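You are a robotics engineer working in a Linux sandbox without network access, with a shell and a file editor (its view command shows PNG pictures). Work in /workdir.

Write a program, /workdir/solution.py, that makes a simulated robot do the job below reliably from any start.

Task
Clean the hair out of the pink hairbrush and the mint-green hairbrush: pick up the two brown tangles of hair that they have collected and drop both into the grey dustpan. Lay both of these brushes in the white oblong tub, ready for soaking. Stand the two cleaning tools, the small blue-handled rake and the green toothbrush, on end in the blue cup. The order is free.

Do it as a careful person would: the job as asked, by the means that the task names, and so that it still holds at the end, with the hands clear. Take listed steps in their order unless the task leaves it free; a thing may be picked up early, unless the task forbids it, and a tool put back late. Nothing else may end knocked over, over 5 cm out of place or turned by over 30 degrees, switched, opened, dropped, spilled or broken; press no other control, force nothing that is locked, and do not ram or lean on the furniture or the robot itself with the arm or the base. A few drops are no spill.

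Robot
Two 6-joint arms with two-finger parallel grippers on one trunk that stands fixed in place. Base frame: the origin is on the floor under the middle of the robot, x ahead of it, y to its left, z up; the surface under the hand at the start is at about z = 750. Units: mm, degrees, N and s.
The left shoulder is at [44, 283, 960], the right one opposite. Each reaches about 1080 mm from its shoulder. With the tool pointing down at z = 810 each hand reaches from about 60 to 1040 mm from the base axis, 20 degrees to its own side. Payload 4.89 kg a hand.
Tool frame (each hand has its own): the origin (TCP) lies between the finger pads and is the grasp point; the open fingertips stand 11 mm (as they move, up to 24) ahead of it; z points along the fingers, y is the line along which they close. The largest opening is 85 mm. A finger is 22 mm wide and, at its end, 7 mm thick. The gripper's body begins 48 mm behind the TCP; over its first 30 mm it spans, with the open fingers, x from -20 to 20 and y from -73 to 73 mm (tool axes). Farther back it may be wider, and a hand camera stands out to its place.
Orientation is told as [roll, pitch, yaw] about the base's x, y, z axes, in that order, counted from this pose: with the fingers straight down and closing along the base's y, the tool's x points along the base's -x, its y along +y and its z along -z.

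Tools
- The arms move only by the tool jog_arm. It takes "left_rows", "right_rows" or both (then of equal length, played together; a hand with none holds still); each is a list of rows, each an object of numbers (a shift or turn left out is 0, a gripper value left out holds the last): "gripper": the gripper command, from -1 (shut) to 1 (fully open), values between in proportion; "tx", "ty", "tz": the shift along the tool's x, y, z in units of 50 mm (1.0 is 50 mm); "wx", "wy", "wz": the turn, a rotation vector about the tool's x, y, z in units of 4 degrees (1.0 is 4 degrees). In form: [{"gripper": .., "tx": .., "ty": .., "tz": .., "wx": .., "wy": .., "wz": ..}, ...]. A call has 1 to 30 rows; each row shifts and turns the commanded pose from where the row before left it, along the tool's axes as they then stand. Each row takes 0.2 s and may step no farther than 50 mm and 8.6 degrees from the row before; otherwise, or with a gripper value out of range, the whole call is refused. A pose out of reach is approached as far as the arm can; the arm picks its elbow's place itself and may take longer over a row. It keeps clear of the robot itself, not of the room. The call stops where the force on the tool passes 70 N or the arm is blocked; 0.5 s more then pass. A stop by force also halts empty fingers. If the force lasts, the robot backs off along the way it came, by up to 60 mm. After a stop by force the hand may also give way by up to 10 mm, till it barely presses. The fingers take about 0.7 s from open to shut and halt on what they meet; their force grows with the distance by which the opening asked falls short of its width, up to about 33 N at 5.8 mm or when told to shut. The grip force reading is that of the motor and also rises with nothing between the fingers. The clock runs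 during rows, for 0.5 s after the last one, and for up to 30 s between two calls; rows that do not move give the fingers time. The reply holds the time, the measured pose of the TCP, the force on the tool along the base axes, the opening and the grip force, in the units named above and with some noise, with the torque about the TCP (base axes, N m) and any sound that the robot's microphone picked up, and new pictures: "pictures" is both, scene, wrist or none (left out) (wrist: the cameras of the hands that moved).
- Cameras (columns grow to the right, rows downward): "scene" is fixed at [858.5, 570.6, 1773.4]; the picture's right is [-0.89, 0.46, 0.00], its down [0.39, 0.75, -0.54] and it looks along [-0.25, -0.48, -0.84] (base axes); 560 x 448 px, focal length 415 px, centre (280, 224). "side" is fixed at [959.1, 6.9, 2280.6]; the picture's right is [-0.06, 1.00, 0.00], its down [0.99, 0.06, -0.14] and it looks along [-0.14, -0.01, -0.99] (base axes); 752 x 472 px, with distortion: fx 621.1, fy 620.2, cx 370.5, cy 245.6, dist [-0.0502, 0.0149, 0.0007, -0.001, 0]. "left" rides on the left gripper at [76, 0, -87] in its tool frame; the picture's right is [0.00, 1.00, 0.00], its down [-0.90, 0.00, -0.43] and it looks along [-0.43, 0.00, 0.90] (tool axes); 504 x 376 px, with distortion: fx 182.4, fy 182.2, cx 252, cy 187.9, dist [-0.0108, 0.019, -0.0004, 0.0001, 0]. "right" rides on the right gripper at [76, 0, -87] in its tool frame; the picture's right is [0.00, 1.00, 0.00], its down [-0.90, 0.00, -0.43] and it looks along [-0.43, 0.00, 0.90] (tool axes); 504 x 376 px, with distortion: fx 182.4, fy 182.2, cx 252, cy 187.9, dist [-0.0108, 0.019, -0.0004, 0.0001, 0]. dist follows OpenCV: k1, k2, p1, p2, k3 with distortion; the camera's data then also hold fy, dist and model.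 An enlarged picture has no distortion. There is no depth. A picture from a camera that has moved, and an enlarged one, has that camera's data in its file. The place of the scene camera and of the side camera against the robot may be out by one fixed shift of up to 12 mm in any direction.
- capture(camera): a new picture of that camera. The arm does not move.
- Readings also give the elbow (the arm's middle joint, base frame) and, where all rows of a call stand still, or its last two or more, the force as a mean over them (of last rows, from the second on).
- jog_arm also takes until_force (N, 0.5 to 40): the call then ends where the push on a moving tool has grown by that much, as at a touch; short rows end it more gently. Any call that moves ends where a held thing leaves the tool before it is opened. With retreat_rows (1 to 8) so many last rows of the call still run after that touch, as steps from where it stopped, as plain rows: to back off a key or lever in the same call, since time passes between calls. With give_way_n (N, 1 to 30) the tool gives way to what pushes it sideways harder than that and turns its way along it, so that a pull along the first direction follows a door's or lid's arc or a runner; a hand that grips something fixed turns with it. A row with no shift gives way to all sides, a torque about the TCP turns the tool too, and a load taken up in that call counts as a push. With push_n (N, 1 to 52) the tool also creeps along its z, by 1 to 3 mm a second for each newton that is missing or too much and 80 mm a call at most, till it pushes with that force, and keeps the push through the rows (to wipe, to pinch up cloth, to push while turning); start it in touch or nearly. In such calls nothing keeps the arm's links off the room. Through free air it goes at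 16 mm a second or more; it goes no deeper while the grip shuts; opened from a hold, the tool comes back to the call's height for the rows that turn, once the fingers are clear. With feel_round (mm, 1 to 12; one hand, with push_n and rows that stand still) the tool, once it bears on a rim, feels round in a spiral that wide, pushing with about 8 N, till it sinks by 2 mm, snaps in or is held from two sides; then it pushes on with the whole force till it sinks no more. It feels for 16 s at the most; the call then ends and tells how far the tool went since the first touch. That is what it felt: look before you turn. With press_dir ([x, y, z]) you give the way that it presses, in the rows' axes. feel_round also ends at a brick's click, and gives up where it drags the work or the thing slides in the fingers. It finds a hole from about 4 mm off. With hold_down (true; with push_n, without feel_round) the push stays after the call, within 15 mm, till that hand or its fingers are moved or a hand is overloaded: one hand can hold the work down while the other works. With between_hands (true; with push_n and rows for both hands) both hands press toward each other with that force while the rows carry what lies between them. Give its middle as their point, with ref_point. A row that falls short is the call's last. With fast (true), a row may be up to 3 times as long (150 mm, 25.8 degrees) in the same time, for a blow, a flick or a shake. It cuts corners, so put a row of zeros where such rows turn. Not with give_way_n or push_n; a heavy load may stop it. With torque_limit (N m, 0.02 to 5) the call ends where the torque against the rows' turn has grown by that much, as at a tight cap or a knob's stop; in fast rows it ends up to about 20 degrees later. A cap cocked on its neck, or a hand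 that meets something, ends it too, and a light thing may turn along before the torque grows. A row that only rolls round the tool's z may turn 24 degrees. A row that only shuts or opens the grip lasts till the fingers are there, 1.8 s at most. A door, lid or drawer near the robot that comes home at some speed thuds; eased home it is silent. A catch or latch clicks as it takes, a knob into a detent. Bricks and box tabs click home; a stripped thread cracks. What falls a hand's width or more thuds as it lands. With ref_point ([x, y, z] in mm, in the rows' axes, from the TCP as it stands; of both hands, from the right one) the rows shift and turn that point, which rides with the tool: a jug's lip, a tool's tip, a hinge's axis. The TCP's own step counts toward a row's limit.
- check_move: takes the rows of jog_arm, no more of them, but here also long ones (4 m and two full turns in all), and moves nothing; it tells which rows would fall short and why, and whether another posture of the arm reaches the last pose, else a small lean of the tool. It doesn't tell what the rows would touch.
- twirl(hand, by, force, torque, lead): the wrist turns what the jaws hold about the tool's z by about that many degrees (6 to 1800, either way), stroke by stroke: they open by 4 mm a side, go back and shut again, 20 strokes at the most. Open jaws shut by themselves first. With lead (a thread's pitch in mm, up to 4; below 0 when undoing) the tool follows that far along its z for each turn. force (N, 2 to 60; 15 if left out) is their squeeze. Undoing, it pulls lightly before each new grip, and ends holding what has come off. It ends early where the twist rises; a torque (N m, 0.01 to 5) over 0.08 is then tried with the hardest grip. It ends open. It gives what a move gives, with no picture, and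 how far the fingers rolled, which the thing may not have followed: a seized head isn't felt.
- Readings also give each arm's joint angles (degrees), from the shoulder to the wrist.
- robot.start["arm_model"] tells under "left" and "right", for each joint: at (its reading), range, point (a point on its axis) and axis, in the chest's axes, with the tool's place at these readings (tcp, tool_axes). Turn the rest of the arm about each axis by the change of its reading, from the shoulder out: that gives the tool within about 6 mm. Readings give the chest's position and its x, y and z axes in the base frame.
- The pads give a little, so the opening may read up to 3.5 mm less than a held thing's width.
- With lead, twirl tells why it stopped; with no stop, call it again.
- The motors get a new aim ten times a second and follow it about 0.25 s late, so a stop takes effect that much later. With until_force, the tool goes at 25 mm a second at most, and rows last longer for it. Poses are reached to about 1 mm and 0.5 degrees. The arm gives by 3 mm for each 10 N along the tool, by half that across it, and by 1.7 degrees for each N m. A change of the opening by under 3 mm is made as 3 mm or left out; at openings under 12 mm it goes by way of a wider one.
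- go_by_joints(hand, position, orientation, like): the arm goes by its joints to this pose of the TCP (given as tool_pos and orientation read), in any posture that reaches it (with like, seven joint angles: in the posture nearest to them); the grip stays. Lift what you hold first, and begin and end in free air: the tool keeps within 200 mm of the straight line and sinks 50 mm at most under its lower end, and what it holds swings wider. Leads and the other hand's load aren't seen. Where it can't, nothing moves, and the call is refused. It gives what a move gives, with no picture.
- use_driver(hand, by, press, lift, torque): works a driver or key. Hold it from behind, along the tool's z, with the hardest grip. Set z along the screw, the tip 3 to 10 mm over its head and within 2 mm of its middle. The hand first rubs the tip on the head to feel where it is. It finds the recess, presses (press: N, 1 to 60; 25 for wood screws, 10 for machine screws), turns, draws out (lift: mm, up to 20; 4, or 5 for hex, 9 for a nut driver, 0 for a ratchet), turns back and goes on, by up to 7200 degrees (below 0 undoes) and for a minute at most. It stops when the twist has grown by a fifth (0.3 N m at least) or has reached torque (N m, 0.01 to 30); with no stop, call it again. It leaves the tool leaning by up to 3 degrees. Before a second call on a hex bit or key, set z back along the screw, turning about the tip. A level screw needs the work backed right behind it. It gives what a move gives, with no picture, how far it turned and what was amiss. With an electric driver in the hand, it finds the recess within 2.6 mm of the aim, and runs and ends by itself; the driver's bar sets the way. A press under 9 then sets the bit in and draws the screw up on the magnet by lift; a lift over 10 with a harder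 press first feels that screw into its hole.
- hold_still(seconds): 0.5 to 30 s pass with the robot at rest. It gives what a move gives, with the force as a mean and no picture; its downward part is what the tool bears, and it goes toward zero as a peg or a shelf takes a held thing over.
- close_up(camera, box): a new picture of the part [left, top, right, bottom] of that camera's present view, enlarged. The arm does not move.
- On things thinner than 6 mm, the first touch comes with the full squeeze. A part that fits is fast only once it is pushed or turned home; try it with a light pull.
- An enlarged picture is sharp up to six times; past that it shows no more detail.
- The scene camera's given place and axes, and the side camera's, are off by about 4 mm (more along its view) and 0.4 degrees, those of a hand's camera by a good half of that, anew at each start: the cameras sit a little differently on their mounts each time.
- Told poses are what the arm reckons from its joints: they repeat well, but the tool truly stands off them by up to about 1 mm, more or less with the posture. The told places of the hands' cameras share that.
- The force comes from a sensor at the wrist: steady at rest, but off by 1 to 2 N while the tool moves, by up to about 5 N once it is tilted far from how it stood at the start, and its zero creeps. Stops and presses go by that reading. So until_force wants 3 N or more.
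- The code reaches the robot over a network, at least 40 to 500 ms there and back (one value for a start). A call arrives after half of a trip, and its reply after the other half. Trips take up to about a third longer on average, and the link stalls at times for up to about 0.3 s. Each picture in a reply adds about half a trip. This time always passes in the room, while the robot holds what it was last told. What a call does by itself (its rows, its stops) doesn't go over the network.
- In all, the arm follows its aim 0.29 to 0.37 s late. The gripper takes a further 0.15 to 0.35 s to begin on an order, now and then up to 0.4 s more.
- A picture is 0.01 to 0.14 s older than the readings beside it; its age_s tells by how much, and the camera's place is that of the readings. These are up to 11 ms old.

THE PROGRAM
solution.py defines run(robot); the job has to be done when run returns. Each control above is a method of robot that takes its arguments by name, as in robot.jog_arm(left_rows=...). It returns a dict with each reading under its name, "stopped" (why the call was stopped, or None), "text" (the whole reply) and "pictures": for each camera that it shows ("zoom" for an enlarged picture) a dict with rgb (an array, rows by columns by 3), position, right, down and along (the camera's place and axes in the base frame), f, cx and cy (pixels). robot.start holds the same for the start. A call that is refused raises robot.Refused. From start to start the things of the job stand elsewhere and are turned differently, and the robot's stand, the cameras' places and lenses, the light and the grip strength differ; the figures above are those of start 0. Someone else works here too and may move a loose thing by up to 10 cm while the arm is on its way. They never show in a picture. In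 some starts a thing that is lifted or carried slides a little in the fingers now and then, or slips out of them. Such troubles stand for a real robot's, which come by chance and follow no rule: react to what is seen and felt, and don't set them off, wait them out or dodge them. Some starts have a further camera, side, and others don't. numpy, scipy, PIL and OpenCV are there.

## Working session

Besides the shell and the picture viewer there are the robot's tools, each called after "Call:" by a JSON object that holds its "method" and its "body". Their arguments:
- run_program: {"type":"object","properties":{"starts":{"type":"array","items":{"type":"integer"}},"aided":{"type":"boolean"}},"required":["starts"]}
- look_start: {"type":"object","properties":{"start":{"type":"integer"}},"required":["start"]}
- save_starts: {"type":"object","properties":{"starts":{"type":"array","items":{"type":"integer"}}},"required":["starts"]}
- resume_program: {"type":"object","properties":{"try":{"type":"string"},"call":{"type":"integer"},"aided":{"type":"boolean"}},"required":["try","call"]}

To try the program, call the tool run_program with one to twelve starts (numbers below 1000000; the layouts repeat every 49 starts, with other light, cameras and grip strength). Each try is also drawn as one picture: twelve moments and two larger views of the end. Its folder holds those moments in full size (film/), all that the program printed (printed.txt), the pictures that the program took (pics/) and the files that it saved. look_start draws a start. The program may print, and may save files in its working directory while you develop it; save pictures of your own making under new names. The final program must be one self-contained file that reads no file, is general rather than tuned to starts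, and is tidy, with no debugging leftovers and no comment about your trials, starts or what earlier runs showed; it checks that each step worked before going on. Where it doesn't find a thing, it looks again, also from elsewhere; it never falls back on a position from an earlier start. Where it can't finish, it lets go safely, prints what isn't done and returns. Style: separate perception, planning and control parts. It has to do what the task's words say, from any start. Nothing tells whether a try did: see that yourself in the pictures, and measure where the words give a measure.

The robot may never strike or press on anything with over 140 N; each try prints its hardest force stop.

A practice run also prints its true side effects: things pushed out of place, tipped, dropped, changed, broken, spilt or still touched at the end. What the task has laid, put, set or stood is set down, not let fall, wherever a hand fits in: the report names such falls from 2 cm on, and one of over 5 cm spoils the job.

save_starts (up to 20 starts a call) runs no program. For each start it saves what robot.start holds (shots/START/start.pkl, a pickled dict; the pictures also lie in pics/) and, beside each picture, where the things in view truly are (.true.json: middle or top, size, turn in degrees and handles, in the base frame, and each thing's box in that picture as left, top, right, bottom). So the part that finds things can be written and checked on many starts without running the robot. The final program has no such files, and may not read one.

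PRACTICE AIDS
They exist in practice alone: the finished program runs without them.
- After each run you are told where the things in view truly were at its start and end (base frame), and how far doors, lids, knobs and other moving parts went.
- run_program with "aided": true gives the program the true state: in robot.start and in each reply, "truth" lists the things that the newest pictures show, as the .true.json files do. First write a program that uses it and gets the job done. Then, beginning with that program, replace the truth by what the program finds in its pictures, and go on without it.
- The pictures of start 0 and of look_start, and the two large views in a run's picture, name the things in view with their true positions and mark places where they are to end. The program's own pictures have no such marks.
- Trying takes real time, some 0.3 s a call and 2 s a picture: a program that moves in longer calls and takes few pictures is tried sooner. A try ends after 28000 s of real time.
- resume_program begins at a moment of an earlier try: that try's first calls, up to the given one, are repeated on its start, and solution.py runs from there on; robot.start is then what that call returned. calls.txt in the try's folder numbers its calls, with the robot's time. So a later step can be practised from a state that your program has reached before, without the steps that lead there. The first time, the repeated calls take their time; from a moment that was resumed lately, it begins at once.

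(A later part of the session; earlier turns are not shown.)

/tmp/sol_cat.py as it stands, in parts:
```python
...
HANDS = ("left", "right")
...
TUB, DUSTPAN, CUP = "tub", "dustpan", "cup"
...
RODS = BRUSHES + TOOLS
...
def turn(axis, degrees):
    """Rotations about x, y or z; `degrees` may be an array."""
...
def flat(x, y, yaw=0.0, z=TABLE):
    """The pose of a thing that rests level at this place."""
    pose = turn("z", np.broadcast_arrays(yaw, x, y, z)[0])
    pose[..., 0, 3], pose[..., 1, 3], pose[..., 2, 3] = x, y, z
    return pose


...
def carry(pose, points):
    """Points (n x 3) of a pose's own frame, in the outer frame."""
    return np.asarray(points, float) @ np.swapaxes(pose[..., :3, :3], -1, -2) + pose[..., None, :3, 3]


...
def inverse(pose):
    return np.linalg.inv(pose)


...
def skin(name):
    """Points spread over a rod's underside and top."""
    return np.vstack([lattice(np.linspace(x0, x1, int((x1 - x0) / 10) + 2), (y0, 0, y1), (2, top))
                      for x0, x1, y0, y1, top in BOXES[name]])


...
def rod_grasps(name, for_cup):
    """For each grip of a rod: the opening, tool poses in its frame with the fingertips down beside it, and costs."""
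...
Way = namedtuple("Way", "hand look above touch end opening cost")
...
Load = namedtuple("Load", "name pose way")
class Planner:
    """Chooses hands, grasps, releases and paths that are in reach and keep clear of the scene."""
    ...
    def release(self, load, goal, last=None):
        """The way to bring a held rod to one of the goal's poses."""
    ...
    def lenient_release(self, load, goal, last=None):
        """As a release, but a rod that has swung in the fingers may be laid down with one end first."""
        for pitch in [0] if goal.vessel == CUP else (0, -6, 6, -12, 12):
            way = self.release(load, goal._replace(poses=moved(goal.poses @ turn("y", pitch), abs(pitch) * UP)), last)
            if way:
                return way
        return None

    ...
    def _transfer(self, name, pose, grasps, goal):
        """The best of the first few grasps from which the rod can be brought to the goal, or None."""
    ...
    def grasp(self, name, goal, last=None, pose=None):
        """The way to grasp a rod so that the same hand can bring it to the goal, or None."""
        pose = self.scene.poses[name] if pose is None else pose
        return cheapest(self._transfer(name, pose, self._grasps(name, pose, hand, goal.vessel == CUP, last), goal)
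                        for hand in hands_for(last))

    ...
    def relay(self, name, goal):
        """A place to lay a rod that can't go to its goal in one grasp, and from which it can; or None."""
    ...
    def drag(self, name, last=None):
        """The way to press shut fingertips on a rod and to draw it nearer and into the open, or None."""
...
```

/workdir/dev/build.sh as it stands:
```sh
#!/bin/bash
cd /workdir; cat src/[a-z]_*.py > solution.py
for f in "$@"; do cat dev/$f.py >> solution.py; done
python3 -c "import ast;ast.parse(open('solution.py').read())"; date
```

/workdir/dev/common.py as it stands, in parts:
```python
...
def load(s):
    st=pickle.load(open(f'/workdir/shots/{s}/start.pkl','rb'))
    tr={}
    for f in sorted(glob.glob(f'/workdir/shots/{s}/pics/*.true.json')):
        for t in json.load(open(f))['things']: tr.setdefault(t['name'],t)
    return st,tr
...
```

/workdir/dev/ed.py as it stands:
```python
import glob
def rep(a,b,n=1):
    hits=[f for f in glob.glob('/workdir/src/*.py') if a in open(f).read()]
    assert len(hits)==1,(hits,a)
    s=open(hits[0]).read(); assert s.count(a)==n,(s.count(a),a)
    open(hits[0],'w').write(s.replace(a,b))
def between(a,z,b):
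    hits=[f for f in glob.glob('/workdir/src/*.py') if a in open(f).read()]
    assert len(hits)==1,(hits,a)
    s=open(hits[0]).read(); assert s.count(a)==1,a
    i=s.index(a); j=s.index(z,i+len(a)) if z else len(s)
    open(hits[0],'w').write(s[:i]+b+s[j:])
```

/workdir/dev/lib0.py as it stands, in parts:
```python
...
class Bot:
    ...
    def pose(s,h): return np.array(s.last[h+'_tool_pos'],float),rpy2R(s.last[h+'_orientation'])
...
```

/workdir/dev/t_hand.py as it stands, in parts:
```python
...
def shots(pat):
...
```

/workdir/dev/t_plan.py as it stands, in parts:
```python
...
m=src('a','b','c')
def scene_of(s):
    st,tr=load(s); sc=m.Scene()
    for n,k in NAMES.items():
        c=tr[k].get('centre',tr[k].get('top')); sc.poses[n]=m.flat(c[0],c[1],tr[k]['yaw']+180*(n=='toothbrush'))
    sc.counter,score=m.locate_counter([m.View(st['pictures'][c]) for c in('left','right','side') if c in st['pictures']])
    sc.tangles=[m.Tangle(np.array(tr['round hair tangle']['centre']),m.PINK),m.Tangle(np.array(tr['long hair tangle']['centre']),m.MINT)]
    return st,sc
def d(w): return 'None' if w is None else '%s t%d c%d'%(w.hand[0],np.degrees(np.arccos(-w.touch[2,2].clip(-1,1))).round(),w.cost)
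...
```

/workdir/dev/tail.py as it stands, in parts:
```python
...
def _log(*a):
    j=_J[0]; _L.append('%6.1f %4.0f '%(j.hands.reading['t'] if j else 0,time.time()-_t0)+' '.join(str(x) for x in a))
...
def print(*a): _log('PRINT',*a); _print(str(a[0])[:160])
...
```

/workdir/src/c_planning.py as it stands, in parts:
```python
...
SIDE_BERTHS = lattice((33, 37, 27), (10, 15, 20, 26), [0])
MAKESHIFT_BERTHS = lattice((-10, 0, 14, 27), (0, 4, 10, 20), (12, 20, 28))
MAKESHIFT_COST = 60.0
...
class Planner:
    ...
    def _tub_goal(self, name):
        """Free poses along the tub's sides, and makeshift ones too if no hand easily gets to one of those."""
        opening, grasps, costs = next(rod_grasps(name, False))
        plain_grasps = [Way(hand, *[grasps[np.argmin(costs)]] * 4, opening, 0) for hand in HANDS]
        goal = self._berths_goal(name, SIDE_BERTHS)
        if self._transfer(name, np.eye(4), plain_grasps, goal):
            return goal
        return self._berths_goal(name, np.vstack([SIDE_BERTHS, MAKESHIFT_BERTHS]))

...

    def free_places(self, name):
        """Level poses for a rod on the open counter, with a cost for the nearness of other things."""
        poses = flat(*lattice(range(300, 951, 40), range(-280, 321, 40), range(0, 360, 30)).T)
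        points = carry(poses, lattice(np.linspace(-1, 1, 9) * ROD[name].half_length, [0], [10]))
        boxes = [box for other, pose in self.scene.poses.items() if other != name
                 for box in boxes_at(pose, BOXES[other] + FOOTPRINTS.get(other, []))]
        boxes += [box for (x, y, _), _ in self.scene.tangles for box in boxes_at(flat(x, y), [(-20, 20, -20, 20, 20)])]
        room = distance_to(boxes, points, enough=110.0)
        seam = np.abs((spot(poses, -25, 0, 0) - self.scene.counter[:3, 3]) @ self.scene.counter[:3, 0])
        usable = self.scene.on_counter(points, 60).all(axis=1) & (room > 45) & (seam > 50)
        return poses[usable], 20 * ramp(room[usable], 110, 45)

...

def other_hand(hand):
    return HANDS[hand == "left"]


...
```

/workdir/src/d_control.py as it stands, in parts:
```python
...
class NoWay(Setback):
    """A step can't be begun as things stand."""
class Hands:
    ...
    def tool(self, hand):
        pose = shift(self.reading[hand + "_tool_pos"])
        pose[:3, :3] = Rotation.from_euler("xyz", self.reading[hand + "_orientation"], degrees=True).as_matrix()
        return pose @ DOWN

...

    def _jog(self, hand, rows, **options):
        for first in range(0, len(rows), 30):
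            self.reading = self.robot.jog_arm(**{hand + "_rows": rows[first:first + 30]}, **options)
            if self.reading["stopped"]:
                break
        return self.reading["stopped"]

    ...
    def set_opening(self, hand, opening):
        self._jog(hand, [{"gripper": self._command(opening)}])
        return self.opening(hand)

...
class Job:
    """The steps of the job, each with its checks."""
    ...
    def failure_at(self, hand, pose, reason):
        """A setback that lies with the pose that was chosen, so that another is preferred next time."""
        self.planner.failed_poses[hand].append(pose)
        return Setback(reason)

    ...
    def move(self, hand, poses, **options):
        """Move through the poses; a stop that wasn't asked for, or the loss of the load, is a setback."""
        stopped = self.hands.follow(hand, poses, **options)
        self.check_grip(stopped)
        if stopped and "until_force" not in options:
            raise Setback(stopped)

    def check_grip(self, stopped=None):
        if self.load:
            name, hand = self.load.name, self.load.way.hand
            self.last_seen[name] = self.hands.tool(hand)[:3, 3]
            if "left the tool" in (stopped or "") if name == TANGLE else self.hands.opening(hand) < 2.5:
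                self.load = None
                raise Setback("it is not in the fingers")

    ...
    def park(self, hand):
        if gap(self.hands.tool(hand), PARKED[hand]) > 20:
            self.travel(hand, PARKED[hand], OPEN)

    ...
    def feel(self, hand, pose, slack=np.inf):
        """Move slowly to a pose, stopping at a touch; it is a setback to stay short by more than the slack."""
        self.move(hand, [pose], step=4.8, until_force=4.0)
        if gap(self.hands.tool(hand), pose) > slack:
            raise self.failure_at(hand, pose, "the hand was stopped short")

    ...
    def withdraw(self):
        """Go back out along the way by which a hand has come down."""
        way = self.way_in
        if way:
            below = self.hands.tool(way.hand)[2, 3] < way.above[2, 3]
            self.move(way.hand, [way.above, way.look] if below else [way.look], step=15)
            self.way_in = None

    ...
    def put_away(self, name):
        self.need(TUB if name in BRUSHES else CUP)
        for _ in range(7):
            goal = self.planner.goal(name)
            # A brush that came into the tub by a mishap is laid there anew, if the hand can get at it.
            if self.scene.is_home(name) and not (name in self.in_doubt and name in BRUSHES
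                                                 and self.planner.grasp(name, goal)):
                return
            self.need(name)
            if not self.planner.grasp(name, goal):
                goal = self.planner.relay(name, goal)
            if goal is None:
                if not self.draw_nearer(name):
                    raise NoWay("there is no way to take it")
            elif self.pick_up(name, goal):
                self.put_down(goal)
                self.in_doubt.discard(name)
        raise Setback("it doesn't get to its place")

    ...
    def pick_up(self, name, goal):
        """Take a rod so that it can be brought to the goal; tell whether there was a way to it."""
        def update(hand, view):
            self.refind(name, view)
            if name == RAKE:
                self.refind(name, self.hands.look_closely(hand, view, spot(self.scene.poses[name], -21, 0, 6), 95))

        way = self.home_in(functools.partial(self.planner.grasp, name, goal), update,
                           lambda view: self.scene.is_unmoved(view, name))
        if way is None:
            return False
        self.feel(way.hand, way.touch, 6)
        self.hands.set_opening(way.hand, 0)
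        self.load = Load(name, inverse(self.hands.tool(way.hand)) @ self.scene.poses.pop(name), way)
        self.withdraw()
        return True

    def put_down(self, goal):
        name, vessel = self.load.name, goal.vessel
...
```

```bash
cd /workdir/dev; export OMP_NUM_THREADS=1
python3 - <<'E'
from ed import *
rep('''    def _jog(self, hand''','''    def weight(self, hand):
        return -self.reading[hand + "_wrist_force"][2]

    def _jog(self, hand''')
rep('''        self.feel(way.hand, way.touch, 6)
''','''        bare = self.hands.weight(way.hand)
        self.feel(way.hand, way.touch, 6)
''')
rep('''self.scene.poses.pop(name), way)
        self.withdraw()
''','''self.scene.poses.pop(name), way)
        self.withdraw()
        if self.hands.weight(way.hand) > bare + 3:
            raise self.failure_at(way.hand, way.touch, "something else came up with it")
''')
rep('(12, 20, 28))','(12, 20, 28, 38))')
rep('''    def free_places(self, name):''','''    def is_attainable(self, name, goal):
        """Whether some grasp would bring a rod to the goal, wherever it lay."""
        opening, grasps, costs = next(rod_grasps(name, goal.vessel == CUP))
        return any(self._transfer(name, np.eye(4), bare_ways([hand], grasps[np.argsort(costs)], opening), goal)
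                   for hand in HANDS)

    def free_places(self, name):''')
rep('''        plain_grasps = [Way(hand, *[grasps[np.argmin(costs)]] * 4, opening, 0) for hand in HANDS]
''','')
rep('''np.eye(4), plain_grasps, goal):''','''np.eye(4), bare_ways(HANDS, [grasps[np.argmin(costs)]], opening), goal):''')
rep('''def other_hand(hand):''','''def bare_ways(hands, tools, opening):
    """Ways that are no more than one tool pose."""
    return [Way(hand, tool, tool, tool, tool, opening, 0.0) for hand in hands for tool in tools]


def other_hand(hand):''')
rep('''            if not self.planner.grasp(name, goal):
                goal = self.planner.relay(name, goal)
''','''            if not self.planner.grasp(name, goal):
                if not self.planner.is_attainable(name, goal):
                    raise NoWay(f"there is no way to put it in the {goal.vessel}")
                goal = self.planner.relay(name, goal)
''')
E
python3 lint.py
cat > t_case.py <<'E'
from t_plan import *
import pickle
def case(run,lay,shot):
    S=pickle.load(open('../runs/%s/shots.pkl'%run,'rb')); p=S[shot]
    st,sc=scene_of(lay); P=m.Planner(st,sc); sc.poses=dict(p['poses']); sc.counter=p['counter']; sc.tangles=[]
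    return P,sc
def show(P,sc,n):
    t0=time.time(); g=P.goal(n); w=P.grasp(n,g); print(n,'direct',d(w),'att',P.is_attainable(n,g),end=' ')
    if w:
        held=m.inverse(w.touch)@sc.poses[n]; r=P.release(m.Load(n,held,w),g); print((m.inverse(sc.poses[g.vessel])@r.touch@held)[:3,3].round(),'held',held[:3,3].round(),end=' ')
    else:
        r=P.relay(n,g); print('relay',r and d(P.grasp(n,r)),end=' '); w=P.drag(n); print('drag',d(w),w and ((m.inverse(sc.poses[n])@w.touch)[:3,3].round(),(w.end-w.touch)[:3,3].round()),end=' ')
    print('%.0fs'%(time.time()-t0))
if __name__=='__main__':
  P,sc=case('023_start167',20,44); show(P,sc,m.MINT)
  P,sc=case('023_start151',4,60); sc.poses[m.TOOTHBRUSH]=m.flat(417,12,3,777)@m.turn('y',-16); show(P,sc,m.TOOTHBRUSH)
  for y,yaw in((0,0),(0,20),(-32,0),(15,12)):
    P,sc=case('023_start167',20,44); sc.poses[m.MINT]=sc.poses[m.TUB]@m.flat(0,y,yaw,0); sc.poses[m.PINK]=m.flat(700,0,90); show(P,sc,m.PINK)
  P,sc=case('023_start167',20,44); sc.poses[m.MINT]=sc.poses[m.TUB]@m.flat(0,0,90,74); sc.poses[m.PINK]=m.flat(700,0,90); show(P,sc,m.PINK); show(P,sc,m.MINT)
  P,sc=case('023_start167',20,44); sc.poses[m.MINT]=sc.poses[m.TUB]@m.flat(0,0,60,30); sc.poses[m.PINK]=m.flat(700,0,90); show(P,sc,m.PINK)
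  g=P.goal(m.PINK)._replace(poses=np.zeros((0,4,4)),costs=np.zeros(0)); print(P.lenient_release(m.Load(m.PINK,m.DOWN,m.bare_ways(['left'],[m.DOWN],44)[0]),g))
E
python3 t_case.py
```

```text
unused []
unknown set()
unused in update {'goal'}
long [] lines 1863
Still running in the background as job /tmp/bash_jobs.1000/e9908f69e50e (pid 10930).
```

```bash
cd /workdir/dev; cat /tmp/bash_jobs.1000/e9908f69e50e/stdout; kill -- -$(cat /tmp/bash_jobs.1000/e9908f69e50e/pid); OMP_NUM_THREADS=1 timeout -s INT 150 python3 -u t_case.py 2>&1 | tail -32
```

```text
unused []
unknown set()
unused in update {'goal'}
long [] lines 1863
  File "/tmp/sol_cat.py", line 1240, in relay
    and self.grasp(name, goal, pose=places[index])):
        ~~~~~~~~~~^^^^^^^^^^^^^^^^^^^^^^^^^^^^^^^^
  File "/tmp/sol_cat.py", line 1199, in grasp
    return cheapest(self._transfer(name, pose, self._grasps(name, pose, hand, goal.vessel == CUP, last), goal)
                    for hand in hands_for(last))
  File "/tmp/sol_cat.py", line 1308, in cheapest
    return min((way for way in ways if way), key=lambda way: way.cost, default=None)
  File "/tmp/sol_cat.py", line 1308, in <genexpr>
    return min((way for way in ways if way), key=lambda way: way.cost, default=None)
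                               ^^^^
  File "/tmp/sol_cat.py", line 1199, in <genexpr>
    return cheapest(self._transfer(name, pose, self._grasps(name, pose, hand, goal.vessel == CUP, last), goal)
                    ~~~~~~~~~~~~~~^^^^^^^^^^^^^^^^^^^^^^^^^^^^^^^^^^^^^^^^^^^^^^^^^^^^^^^^^^^^^^^^^^^^^^^^^^^^
  File "/tmp/sol_cat.py", line 1190, in _transfer
    release = self.release(load, near)
  File "/tmp/sol_cat.py", line 1142, in release
    return self._best([grasp.hand], ways, costs, opening, without, carry(held, skin(name)))
           ~~~~~~~~~~^^^^^^^^^^^^^^^^^^^^^^^^^^^^^^^^^^^^^^^^^^^^^^^^^^^^^^^^^^^^^^^^^^^^^^
  File "/tmp/sol_cat.py", line 963, in _best
    checked = totals[batch] + self._crowding(hand, ways[batch], opening, boxes, load)
                              ~~~~~~~~~~~~~~^^^^^^^^^^^^^^^^^^^^^^^^^^^^^^^^^^^^^^^^^
  File "/tmp/sol_cat.py", line 947, in _crowding
    room = self.clearance(hand, arm.posture(states), opening, boxes, load).min(axis=-1)
           ~~~~~~~~~~~~~~^^^^^^^^^^^^^^^^^^^^^^^^^^^^^^^^^^^^^^^^^^^^^^^^^
  File "/tmp/sol_cat.py", line 932, in clearance
    return room if load is None else np.minimum(room, distance_to(boxes, carry(posture.tool, load)))
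                                                      ~~~~~~~~~~~^^^^^^^^^^^^^^^^^^^^^^^^^^^^^^^^^^
  File "/tmp/sol_cat.py", line 848, in distance_to
    distance = np.linalg.norm(np.maximum(beyond, 0), axis=1) + np.minimum(beyond.max(axis=1), 0)
                                                               ~~~~~~~~~~^^^^^^^^^^^^^^^^^^^^^^^
KeyboardInterrupt
```

```bash
cd /workdir/dev; OMP_NUM_THREADS=1 timeout -s INT 100 python3 -u t_case.py 2>/dev/null; cat > t_case2.py <<'E'
from t_case import *
for y,yaw in((0,0),(0,20),(-32,0),(15,12),(-20,0)):
    P,sc=case('023_start167',20,44); sc.poses[m.MINT]=sc.poses[m.TUB]@m.flat(0,y,yaw,0); sc.poses[m.PINK]=m.flat(700,0,90)
    t0=time.time(); g=P.goal(m.PINK); print(y,yaw,len(g.poses),'%.1fs'%(time.time()-t0))
    for op,gs,c in m.rod_grasps(m.PINK,False):
        t0=time.time(); w=m.bare_ways(['left'],[gs[np.argmin(c)]],op)[0]; r=P.release(m.Load(m.PINK,m.inverse(w.touch),w),g)
        print('  ',d(r),r and (m.inverse(sc.poses[m.TUB])@r.touch@m.inverse(w.touch))[:3,3].round(),'%.1fs'%(time.time()-t0))
E
OMP_NUM_THREADS=1 timeout 300 python3 -u t_case2.py
```

```text
mint hairbrush direct None att True relay None drag l t0 c18 (array([60.,  0., 51.]), array([92., 92.,  0.])) 2s
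toothbrush direct None att True relay None drag l t15 c45 (array([82., -4., 34.]), array([   0., -130.,    0.])) 2s
pink hairbrush direct l t0 c127 att True [ -0. -14.  33.] held [-10.   0.  25.] 2s
pink hairbrush direct l t0 c120 att True [-0.  1. 29.] held [-10.   0.  25.] 2s
pink hairbrush direct l t0 c22 att True [-0. 35. 13.] held [-10.   0.  25.] 1s
pink hairbrush direct l t0 c120 att True [-0.  1. 29.] held [-10.   0.  25.] 3s
pink hairbrush direct None att False 0 0 130 0.0s
   l t0 c123 [ -0. -14.  33.] 0.1s
   l t0 c123 [ -0. -14.  33.] 0.1s
   l t0 c123 [  0. -10.  33.] 0.1s
0 20 135 0.1s
   l t10 c116 [-0.  1. 29.] 0.1s
   l t10 c116 [-0.  1. 29.] 0.1s
   l t10 c116 [-0.  1. 29.] 0.1s
-32 0 24 0.1s
   l t20 c18 [-0. 35. 13.] 0.1s
   l t20 c20 [-0. 35. 13.] 0.1s
   l t20 c23 [ 0. 29. 13.] 0.1s
15 12 147 0.0s
   l t10 c116 [-0.  1. 29.] 0.1s
   l t10 c116 [-0.  1. 29.] 0.1s
   l t10 c116 [-0.  1. 29.] 0.1s
-20 0 21 0.3s
   l t20 c18 [-0. 35. 13.] 0.2s
   l t20 c20 [-0. 35. 13.] 0.2s
   None None 0.5s
```

```bash
cd /workdir/dev; cat > sab2.py <<'E'
_pd=Job.put_down
def _pd2(s,goal):
    if not hasattr(s,'rng'):
        s.rng=np.random.default_rng(int(np.asarray(s.hands.robot.start['pictures']['left']['rgb']).sum()))
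        s.sab=set(s.rng.choice(RODS,2,replace=False))
    if s.load.name in s.sab and goal.vessel:
        s.sab.discard(s.load.name); hand=s.load.way.hand; way=s.planner.lenient_release(s.load,goal)
        s.park(other_hand(hand))
        path=way and s.planner.path(hand,s.hands.tool(hand),way.look,20,carry(s.load.pose,skin(s.load.name)),s.hands.tool(other_hand(hand)))
        if path is not None:
            s.move(hand,path[:int(len(path)*s.rng.uniform(.45,1.15))]); _log('SABOTAGE',s.load.name)
            s.hands.set_opening(hand,60); s.hands.set_opening(hand,0); s.check_grip()
    return _pd(s,goal)
Job.put_down=_pd2
E
cd ..; mkdir -p bak/v024; cp src/* bak/v024; dev/build.sh tail sab2
```

```text
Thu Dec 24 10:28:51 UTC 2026
```

Call:
{"method": "run_program", "body": {"starts": [167,160,161,163,164,165,166,168,170,173,174,177], "aided": true}}

```text
start 167: the program ran to its end; ended at 653 s after 285 calls; force stops 0; side effects: none; picture: runs/024_start167/film.png
truly, at the start (base frame, mm): round hair tangle middle [828.0, -121.0, 781.0]; dustpan middle [413.0, -176.0, 782.0], turned -92.0 degrees; long hair tangle middle [589.0, -115.0, 794.0]; pink hairbrush middle [839.0, -213.0, 764.0], turned 96.0 degrees; soaking tub top [639.0, 321.0, 753.0], turned 105.0 degrees; mint hairbrush middle [586.0, -146.0, 764.0], turned 94.0 degrees; brush-cleaning rake middle [430.0, 279.0, 757.0], turned 176.0 degrees; plastic cup middle [707.0, -398.0, 800.0], turned 140.0 degrees; old toothbrush middle [308.0, 313.0, 758.0], turned 75.0 degrees; soaking tub middle [639.0, 321.0, 787.0], turned 105.0 degrees
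truly, at the end (base frame, mm): round hair tangle middle [343.0, -216.0, 760.0]; dustpan middle [413.0, -176.0, 782.0], turned -92.0 degrees; long hair tangle middle [457.0, -206.0, 759.0]; pink hairbrush middle [607.0, 312.0, 768.0], turned 104.0 degrees; soaking tub top [639.0, 321.0, 753.0], turned 105.0 degrees; mint hairbrush middle [674.0, 330.0, 768.0], turned -73.0 degrees; brush-cleaning rake middle [719.0, -400.0, 812.0], turned 170.0 degrees; plastic cup middle [707.0, -398.0, 800.0], turned 140.0 degrees; old toothbrush middle [715.0, -400.0, 845.0], turned -15.0 degrees; sponge middle [550.0, 650.0, 766.0]
truly, parts that move: spray bottle trigger turns from 0 (shut) to 20 (open) degrees: -0 at the start, -0 to -0 on the way, -0 at the end
hair tangle: the fingers met more than hair
hair tangle: it stayed behind
pink hairbrush: it is not in the fingers
rake: it is not in the fingers
The job is done.

start 160: the program ran to its end; ended at 595 s after 261 calls; force stops 0; side effects: none; picture: runs/024_start160/film.png
truly, at the start (base frame, mm): round hair tangle middle [794.0, -132.0, 781.0]; dustpan middle [575.0, -130.0, 782.0], turned -75.0 degrees; long hair tangle middle [966.0, 22.0, 794.0]; pink hairbrush middle [886.0, -138.0, 764.0], turned 175.0 degrees; soaking tub top [927.0, 347.0, 753.0], turned 65.0 degrees; mint hairbrush middle [998.0, 24.0, 764.0], turned -166.0 degrees; brush-cleaning rake middle [509.0, 291.0, 757.0], turned 134.0 degrees; plastic cup middle [946.0, -240.0, 800.0], turned 177.0 degrees; old toothbrush middle [667.0, 165.0, 758.0], turned 22.0 degrees; soaking tub middle [927.0, 347.0, 787.0], turned 65.0 degrees
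truly, at the end (base frame, mm): round hair tangle middle [552.0, -190.0, 759.0]; dustpan middle [575.0, -130.0, 782.0], turned -75.0 degrees; long hair tangle middle [639.0, -153.0, 759.0]; pink hairbrush middle [910.0, 353.0, 768.0], turned -116.0 degrees; soaking tub top [927.0, 347.0, 753.0], turned 65.0 degrees; mint hairbrush middle [964.0, 332.0, 768.0], turned -116.0 degrees; brush-cleaning rake middle [957.0, -240.0, 812.0], turned 179.0 degrees; plastic cup middle [946.0, -240.0, 800.0], turned 177.0 degrees; old toothbrush middle [954.0, -243.0, 845.0], turned 0.0 degrees
pink hairbrush: it is not in the fingers
toothbrush: it is not in the fingers
toothbrush: it is not in the fingers
The job is done.

start 161: the program ran to its end; ended at 752 s after 279 calls; force stops 0; side effects: none; picture: runs/024_start161/film.png
truly, at the start (base frame, mm): round hair tangle middle [992.0, -120.0, 781.0]; dustpan middle [619.0, -114.0, 782.0], turned 87.0 degrees; long hair tangle middle [926.0, 101.0, 794.0]; pink hairbrush middle [1080.0, -93.0, 764.0], turned -164.0 degrees; soaking tub top [899.0, 504.0, 753.0], turned -76.0 degrees; mint hairbrush middle [925.0, 133.0, 764.0], turned -78.0 degrees; brush-cleaning rake middle [549.0, 367.0, 757.0], turned -72.0 degrees; plastic cup middle [957.0, -235.0, 800.0], turned 71.0 degrees; old toothbrush middle [685.0, 205.0, 758.0], turned -165.0 degrees
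truly, at the end (base frame, mm): round hair tangle middle [575.0, -81.0, 759.0]; dustpan middle [619.0, -114.0, 782.0], turned 87.0 degrees; long hair tangle middle [656.0, -66.0, 759.0]; pink hairbrush middle [873.0, 495.0, 768.0], turned 105.0 degrees; soaking tub top [899.0, 505.0, 753.0], turned -76.0 degrees; mint hairbrush middle [934.0, 513.0, 768.0], turned -78.0 degrees; brush-cleaning rake middle [967.0, -234.0, 811.0], turned -179.0 degrees; plastic cup middle [957.0, -235.0, 800.0], turned 71.0 degrees; old toothbrush middle [965.0, -234.0, 844.0], turned 3.0 degrees
truly, parts that move: centre table drawer slides from 0 (shut) to 344 (open) mm: 0 at the start, 0 to 0 on the way, 0 at the end; top right table drawer slides from 0 (shut) to 344 (open) mm: 0 at the start, 0 to 0 on the way, 0 at the end; hair dryer switch slides from 0 (shut) to 24 (open) mm: -0 at the start, -0 to -0 on the way, -0 at the end; top left table drawer slides from 0 (shut) to 344 (open) mm: 0 at the start, 0 to 0 on the way, 0 at the end
pink hairbrush: it is not in the fingers
toothbrush: it is not in the fingers
toothbrush: it is not in the fingers
The job is done.

start 163: the program ran to its end; ended at 658 s after 251 calls; force stops 0; side effects: mint brush was dropped, not set down; picture: runs/024_start163/film.png
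truly, at the start (base frame, mm): round hair tangle middle [863.0, -266.0, 781.0]; dustpan middle [500.0, -218.0, 782.0], turned -88.0 degrees; long hair tangle middle [825.0, -98.0, 794.0]; pink hairbrush middle [771.0, -269.0, 764.0], turned 1.0 degrees; soaking tub top [582.0, 121.0, 753.0], turned 74.0 degrees; mint hairbrush middle [810.0, -70.0, 764.0], turned -53.0 degrees; brush-cleaning rake middle [369.0, 322.0, 757.0], turned -69.0 degrees; plastic cup middle [986.0, -360.0, 800.0], turned 87.0 degrees; old toothbrush middle [341.0, 113.0, 758.0], turned 69.0 degrees; soaking tub middle [582.0, 121.0, 787.0], turned 74.0 degrees
truly, at the end (base frame, mm): round hair tangle middle [455.0, -262.0, 759.0]; dustpan middle [500.0, -218.0, 782.0], turned -88.0 degrees; long hair tangle middle [534.0, -265.0, 759.0]; pink hairbrush middle [540.0, 140.0, 765.0], turned -107.0 degrees; soaking tub top [572.0, 127.0, 753.0], turned 73.0 degrees; mint hairbrush middle [610.0, 114.0, 768.0], turned 72.0 degrees; brush-cleaning rake middle [996.0, -360.0, 811.0], turned -176.0 degrees; plastic cup middle [986.0, -360.0, 800.0], turned 87.0 degrees; old toothbrush middle [994.0, -363.0, 844.0], turned -3.0 degrees
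truly, parts that move: centre table drawer slides from 0 (shut) to 344 (open) mm: 0 at the start, 0 to 0 on the way, 0 at the end; top right table drawer slides from 0 (shut) to 344 (open) mm: 0 at the start, 0 to 0 on the way, 0 at the end
mint hairbrush: it is not in the fingers
pink hairbrush: it is not in the fingers
toothbrush: it is not in the fingers
The job is done.

start 164: the program ran to its end; ended at 617 s after 252 calls; force stops 0; side effects: none; picture: runs/024_start164/film.png
truly, at the start (base frame, mm): round hair tangle middle [947.0, 22.0, 781.0]; dustpan middle [430.0, -62.0, 782.0], turned -90.0 degrees; long hair tangle middle [779.0, -74.0, 794.0]; pink hairbrush middle [949.0, -70.0, 764.0], turned 90.0 degrees; soaking tub top [753.0, 155.0, 753.0], turned 82.0 degrees; mint hairbrush middle [748.0, -70.0, 764.0], turned 5.0 degrees; brush-cleaning rake middle [346.0, 221.0, 757.0], turned -3.0 degrees; plastic cup middle [734.0, -262.0, 800.0], turned 98.0 degrees; old toothbrush middle [495.0, 251.0, 758.0], turned -47.0 degrees; soaking tub middle [753.0, 155.0, 787.0], turned 82.0 degrees
truly, at the end (base frame, mm): round hair tangle middle [388.0, -101.0, 759.0]; dustpan middle [430.0, -62.0, 782.0], turned -90.0 degrees; long hair tangle middle [486.0, -107.0, 759.0]; pink hairbrush middle [802.0, 147.0, 768.0], turned -96.0 degrees; soaking tub top [768.0, 152.0, 753.0], turned 83.0 degrees; mint hairbrush middle [734.0, 157.0, 768.0], turned -97.0 degrees; brush-cleaning rake middle [743.0, -271.0, 812.0], turned 140.0 degrees; plastic cup middle [734.0, -262.0, 800.0], turned 98.0 degrees; old toothbrush middle [741.0, -269.0, 846.0], turned -35.0 degrees
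pink hairbrush: it is not in the fingers
toothbrush: it is not in the fingers
The job is done.

start 165: the program ran to its end; ended at 1056 s after 426 calls; force stops 0; side effects: none; picture: runs/024_start165/film.png
truly, at the start (base frame, mm): round hair tangle middle [793.0, -269.0, 781.0]; dustpan middle [614.0, -253.0, 782.0], turned 92.0 degrees; long hair tangle middle [839.0, 66.0, 794.0]; pink hairbrush middle [859.0, -334.0, 764.0], turned 135.0 degrees; soaking tub top [937.0, 230.0, 753.0], turned -177.0 degrees; mint hairbrush middle [868.0, 55.0, 764.0], turned 170.0 degrees; brush-cleaning rake middle [596.0, 334.0, 757.0], turned -44.0 degrees; plastic cup middle [1118.0, -319.0, 800.0], turned 80.0 degrees; old toothbrush middle [500.0, 156.0, 758.0], turned -89.0 degrees
truly, at the end (base frame, mm): round hair tangle middle [662.0, -206.0, 760.0]; dustpan middle [614.0, -253.0, 782.0], turned 92.0 degrees; long hair tangle middle [560.0, -218.0, 759.0]; pink hairbrush middle [935.0, 266.0, 768.0], turned 2.0 degrees; soaking tub top [937.0, 230.0, 753.0], turned -177.0 degrees; mint hairbrush middle [938.0, 193.0, 768.0], turned -178.0 degrees; brush-cleaning rake middle [1130.0, -322.0, 812.0], turned 178.0 degrees; plastic cup middle [1118.0, -319.0, 800.0], turned 80.0 degrees; old toothbrush middle [1099.0, -416.0, 758.0], turned -45.0 degrees
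truly, parts that move: top right table drawer slides from 0 (shut) to 344 (open) mm: 0 at the start, 0 to 0 on the way, 0 at the end; centre table drawer slides from 0 (shut) to 344 (open) mm: 0 at the start, 0 to 0 on the way, 0 at the end; middle right table drawer slides from 0 (shut) to 344 (open) mm: 0 at the start, 0 to 0 on the way, 0 at the end; top left table drawer slides from 0 (shut) to 344 (open) mm: 0 at the start, 0 to 0 on the way, 0 at the end
pink hairbrush: it is not in the fingers
toothbrush: it is not in the fingers
toothbrush: the toothbrush didn't come along
toothbrush: the toothbrush didn't come along
toothbrush: the toothbrush didn't come along
toothbrush: the toothbrush didn't come along
toothbrush: the toothbrush didn't come along
toothbrush: the toothbrush didn't come along
Not done: toothbrush

start 166: the program ran to its end; ended at 981 s after 364 calls; force stops 0; side effects: none; picture: runs/024_start166/film.png
truly, at the start (base frame, mm): round hair tangle middle [808.0, -234.0, 781.0]; dustpan middle [543.0, -104.0, 782.0], turned 101.0 degrees; long hair tangle middle [857.0, 87.0, 794.0]; pink hairbrush middle [899.0, -248.0, 764.0], turned 170.0 degrees; soaking tub top [938.0, 405.0, 753.0], turned 46.0 degrees; mint hairbrush middle [885.0, 72.0, 764.0], turned 162.0 degrees; brush-cleaning rake middle [558.0, 410.0, 757.0], turned 101.0 degrees; plastic cup middle [1071.0, -243.0, 800.0], turned 85.0 degrees; old toothbrush middle [480.0, 195.0, 758.0], turned 0.0 degrees
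truly, at the end (base frame, mm): round hair tangle middle [501.0, -78.0, 759.0]; dustpan middle [543.0, -104.0, 782.0], turned 101.0 degrees; long hair tangle middle [574.0, -54.0, 759.0]; pink hairbrush middle [922.0, 423.0, 768.0], turned 45.0 degrees; soaking tub top [938.0, 405.0, 753.0], turned 46.0 degrees; mint hairbrush middle [964.0, 381.0, 768.0], turned -133.0 degrees; brush-cleaning rake middle [1082.0, -243.0, 812.0], turned -178.0 degrees; plastic cup middle [1071.0, -243.0, 800.0], turned 85.0 degrees; old toothbrush middle [1079.0, -376.0, 758.0], turned -68.0 degrees
truly, parts that move: top right table drawer slides from 0 (shut) to 344 (open) mm: 0 at the start, 0 to 0 on the way, 0 at the end; centre table drawer slides from 0 (shut) to 344 (open) mm: 0 at the start, 0 to 0 on the way, 0 at the end; middle right table drawer slides from 0 (shut) to 344 (open) mm: 0 at the start, 0 to 0 on the way, 0 at the end
mint hairbrush: it is not in the fingers
toothbrush: it is not in the fingers
toothbrush: the toothbrush is no longer where it was
toothbrush: the toothbrush didn't come along
toothbrush: the toothbrush is no longer where it was
toothbrush: the toothbrush didn't come along
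toothbrush: the toothbrush didn't come along
toothbrush: the toothbrush didn't come along
Not done: toothbrush

start 168: the program ran to its end; ended at 633 s after 275 calls; force stops 0; side effects: none; picture: runs/024_start168/film.png
truly, at the start (base frame, mm): round hair tangle middle [683.0, -275.0, 781.0]; dustpan middle [418.0, -238.0, 782.0], turned 98.0 degrees; long hair tangle middle [665.0, 145.0, 794.0]; pink hairbrush middle [677.0, -367.0, 764.0], turned 85.0 degrees; soaking tub top [742.0, 264.0, 753.0], turned -1.0 degrees; mint hairbrush middle [696.0, 138.0, 764.0], turned 178.0 degrees; brush-cleaning rake middle [526.0, 264.0, 757.0], turned 139.0 degrees; plastic cup middle [906.0, -218.0, 800.0], turned -7.0 degrees; old toothbrush middle [335.0, 267.0, 758.0], turned 0.0 degrees; soaking tub middle [742.0, 264.0, 787.0], turned -1.0 degrees; lilac hairbrush middle [656.0, 610.0, 764.0], turned 3.0 degrees
truly, at the end (base frame, mm): round hair tangle middle [372.0, -201.0, 759.0]; dustpan middle [418.0, -238.0, 782.0], turned 98.0 degrees; long hair tangle middle [445.0, -190.0, 759.0]; pink hairbrush middle [741.0, 230.0, 768.0], turned -2.0 degrees; soaking tub top [742.0, 265.0, 753.0], turned -1.0 degrees; mint hairbrush middle [744.0, 299.0, 768.0], turned 0.0 degrees; brush-cleaning rake middle [915.0, -215.0, 811.0], turned -163.0 degrees; plastic cup middle [906.0, -218.0, 800.0], turned -7.0 degrees; old toothbrush middle [920.0, -235.0, 842.0], turned -14.0 degrees
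truly, parts that move: centre table drawer slides from 0 (shut) to 344 (open) mm: 0 at the start, 0 to 0 on the way, 0 at the end; top right table drawer slides from 0 (shut) to 344 (open) mm: 0 at the start, 0 to 0 on the way, 0 at the end; middle right table drawer slides from 0 (shut) to 344 (open) mm: 0 at the start, 0 to 0 on the way, 0 at the end
mint hairbrush: it is not in the fingers
pink hairbrush: it is not in the fingers
toothbrush: it is not in the fingers
The job is done.

start 170: the program ran to its end; ended at 586 s after 272 calls; force stops 0; side effects: none; picture: runs/024_start170/film.png
truly, at the start (base frame, mm): round hair tangle middle [755.0, -81.0, 781.0]; dustpan middle [562.0, -23.0, 782.0], turned 97.0 degrees; long hair tangle middle [908.0, 150.0, 794.0]; pink hairbrush middle [846.0, -95.0, 764.0], turned 171.0 degrees; soaking tub top [711.0, 431.0, 753.0], turned 149.0 degrees; mint hairbrush middle [937.0, 140.0, 764.0], turned 173.0 degrees; brush-cleaning rake middle [443.0, 360.0, 757.0], turned -89.0 degrees; plastic cup middle [1044.0, -78.0, 800.0], turned 89.0 degrees; old toothbrush middle [517.0, 317.0, 758.0], turned 97.0 degrees; soaking tub middle [711.0, 431.0, 787.0], turned 149.0 degrees
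truly, at the end (base frame, mm): round hair tangle middle [519.0, 16.0, 759.0]; dustpan middle [562.0, -23.0, 782.0], turned 97.0 degrees; long hair tangle middle [586.0, 20.0, 759.0]; pink hairbrush middle [732.0, 462.0, 768.0], turned -32.0 degrees; soaking tub top [711.0, 431.0, 753.0], turned 149.0 degrees; mint hairbrush middle [692.0, 405.0, 768.0], turned -32.0 degrees; brush-cleaning rake middle [1050.0, -74.0, 812.0], turned -178.0 degrees; plastic cup middle [1040.0, -74.0, 800.0], turned 83.0 degrees; old toothbrush middle [1047.0, -72.0, 844.0], turned 9.0 degrees
truly, parts that move: top right table drawer slides from 0 (shut) to 344 (open) mm: 0 at the start, 0 to 0 on the way, 0 at the end; centre table drawer slides from 0 (shut) to 344 (open) mm: 0 at the start, 0 to 0 on the way, 0 at the end
mint hairbrush: it is not in the fingers
toothbrush: it is not in the fingers
The job is done.

start 173: the program ran to its end; ended at 645 s after 269 calls; force stops 0; side effects: none; picture: runs/024_start173/film.png
truly, at the start (base frame, mm): round hair tangle middle [977.0, -126.0, 781.0]; dustpan middle [608.0, 27.0, 782.0], turned 1.0 degrees; long hair tangle middle [930.0, 62.0, 794.0]; pink hairbrush middle [1059.0, -168.0, 764.0], turned 152.0 degrees; soaking tub top [880.0, 350.0, 753.0], turned 81.0 degrees; mint hairbrush middle [959.0, 74.0, 764.0], turned -147.0 degrees; brush-cleaning rake middle [680.0, 236.0, 757.0], turned 40.0 degrees; plastic cup middle [674.0, -203.0, 800.0], turned 77.0 degrees; old toothbrush middle [515.0, 470.0, 758.0], turned -144.0 degrees
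truly, at the end (base frame, mm): round hair tangle middle [662.0, -20.0, 759.0]; dustpan middle [608.0, 27.0, 782.0], turned 1.0 degrees; long hair tangle middle [648.0, 77.0, 759.0]; pink hairbrush middle [852.0, 357.0, 768.0], turned 80.0 degrees; soaking tub top [880.0, 349.0, 753.0], turned 80.0 degrees; mint hairbrush middle [918.0, 343.0, 768.0], turned 77.0 degrees; brush-cleaning rake middle [684.0, -211.0, 812.0], turned 139.0 degrees; plastic cup middle [674.0, -203.0, 800.0], turned 77.0 degrees; old toothbrush middle [682.0, -208.0, 845.0], turned -39.0 degrees
truly, parts that move: top right table drawer slides from 0 (shut) to 344 (open) mm: 0 at the start, 0 to 0 on the way, 0 at the end
mint hairbrush: it is not in the fingers
pink hairbrush: it is not in the fingers
The job is done.

start 174: the program ran to its end; ended at 678 s after 314 calls; force stops 0; side effects: none; picture: runs/024_start174/film.png
truly, at the start (base frame, mm): round hair tangle middle [950.0, -90.0, 781.0]; dustpan middle [476.0, -39.0, 782.0], turned 88.0 degrees; long hair tangle middle [911.0, 128.0, 794.0]; pink hairbrush middle [930.0, -180.0, 764.0], turned 76.0 degrees; soaking tub top [907.0, 388.0, 753.0], turned 70.0 degrees; mint hairbrush middle [885.0, 110.0, 764.0], turned 44.0 degrees; brush-cleaning rake middle [509.0, 201.0, 757.0], turned -30.0 degrees; plastic cup middle [763.0, -118.0, 800.0], turned -61.0 degrees; old toothbrush middle [595.0, 327.0, 758.0], turned -176.0 degrees; soaking tub middle [907.0, 388.0, 787.0], turned 70.0 degrees
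truly, at the end (base frame, mm): round hair tangle middle [419.0, -2.0, 759.0]; dustpan middle [476.0, -39.0, 782.0], turned 88.0 degrees; long hair tangle middle [535.0, 0.0, 759.0]; pink hairbrush middle [882.0, 399.0, 768.0], turned -111.0 degrees; soaking tub top [908.0, 388.0, 753.0], turned 70.0 degrees; mint hairbrush middle [943.0, 378.0, 768.0], turned 72.0 degrees; brush-cleaning rake middle [774.0, -117.0, 808.0], turned -170.0 degrees; plastic cup middle [764.0, -118.0, 800.0], turned -61.0 degrees; old toothbrush middle [772.0, -117.0, 844.0], turned 16.0 degrees
truly, parts that move: top right table drawer slides from 0 (shut) to 344 (open) mm: 0 at the start, 0 to 0 on the way, 0 at the end; centre table drawer slides from 0 (shut) to 344 (open) mm: 0 at the start, 0 to 0 on the way, 0 at the end
hair tangle: it is no longer where it was
pink hairbrush: it is not in the fingers
rake: it is not in the fingers
The job is done.

start 177: the program ran to its end; ended at 592 s after 254 calls; force stops 0; side effects: none; picture: runs/024_start177/film.png
truly, at the start (base frame, mm): round hair tangle middle [817.0, -464.0, 781.0]; dustpan middle [341.0, -248.0, 782.0], turned 84.0 degrees; long hair tangle middle [860.0, -94.0, 794.0]; pink hairbrush middle [791.0, -375.0, 764.0], turned -75.0 degrees; soaking tub top [691.0, 199.0, 753.0], turned 117.0 degrees; mint hairbrush middle [843.0, -68.0, 764.0], turned -46.0 degrees; brush-cleaning rake middle [468.0, 328.0, 757.0], turned -109.0 degrees; plastic cup middle [603.0, -245.0, 800.0], turned -128.0 degrees; old toothbrush middle [387.0, 127.0, 758.0], turned -76.0 degrees; soaking tub middle [691.0, 199.0, 787.0], turned 117.0 degrees
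truly, at the end (base frame, mm): round hair tangle middle [295.0, -201.0, 759.0]; dustpan middle [341.0, -248.0, 782.0], turned 84.0 degrees; long hair tangle middle [395.0, -191.0, 759.0]; pink hairbrush middle [728.0, 215.0, 768.0], turned 115.0 degrees; soaking tub top [690.0, 198.0, 753.0], turned 117.0 degrees; mint hairbrush middle [659.0, 181.0, 768.0], turned -64.0 degrees; brush-cleaning rake middle [611.0, -253.0, 811.0], turned 145.0 degrees; plastic cup middle [603.0, -247.0, 800.0], turned -129.0 degrees; old toothbrush middle [610.0, -251.0, 844.0], turned -39.0 degrees; sponge middle [550.0, 650.0, 766.0]; spray bottle trigger middle [703.0, 895.0, 975.0], turned to -0.0 degrees (shut 0.0, open 20.0)
truly, parts that move: top right table drawer slides from 0 (shut) to 344 (open) mm: 0 at the start, 0 to 0 on the way, 0 at the end; spray bottle trigger turns from 0 (shut) to 20 (open) degrees: -0 at the start, -0 to -0 on the way, -0 at the end; middle right table drawer slides from 0 (shut) to 344 (open) mm: 0 at the start, 0 to 0 on the way, 0 at the end; centre table drawer slides from 0 (shut) to 344 (open) mm: 0 at the start, 0 to 0 on the way, 0 at the end; top left table drawer slides from 0 (shut) to 344 (open) mm: 0 at the start, 0 to 0 on the way, 0 at the end
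mint hairbrush: it is not in the fingers
toothbrush: it is not in the fingers
toothbrush: it is not in the fingers
The job is done.
```

```bash
cd /workdir; ls; ls runs | tail -15; cat dev/build.sh; wc -l src/*
```

```text
bak
dev
pics
runs
shots
solution.py
src
start0
viz
023_start159
023_start167
023_start175
024_start160
024_start161
024_start163
024_start164
024_start165
024_start166
024_start167
024_start168
024_start170
024_start173
024_start174
024_start177
#!/bin/bash
cd /workdir; cat src/[a-z]_*.py > solution.py
for f in "$@"; do cat dev/$f.py >> solution.py; done
python3 -c "import ast;ast.parse(open('solution.py').read())"; date
  162 src/a_head.py
  563 src/b_perception.py
  594 src/c_planning.py
  544 src/d_control.py
 1863 total
```

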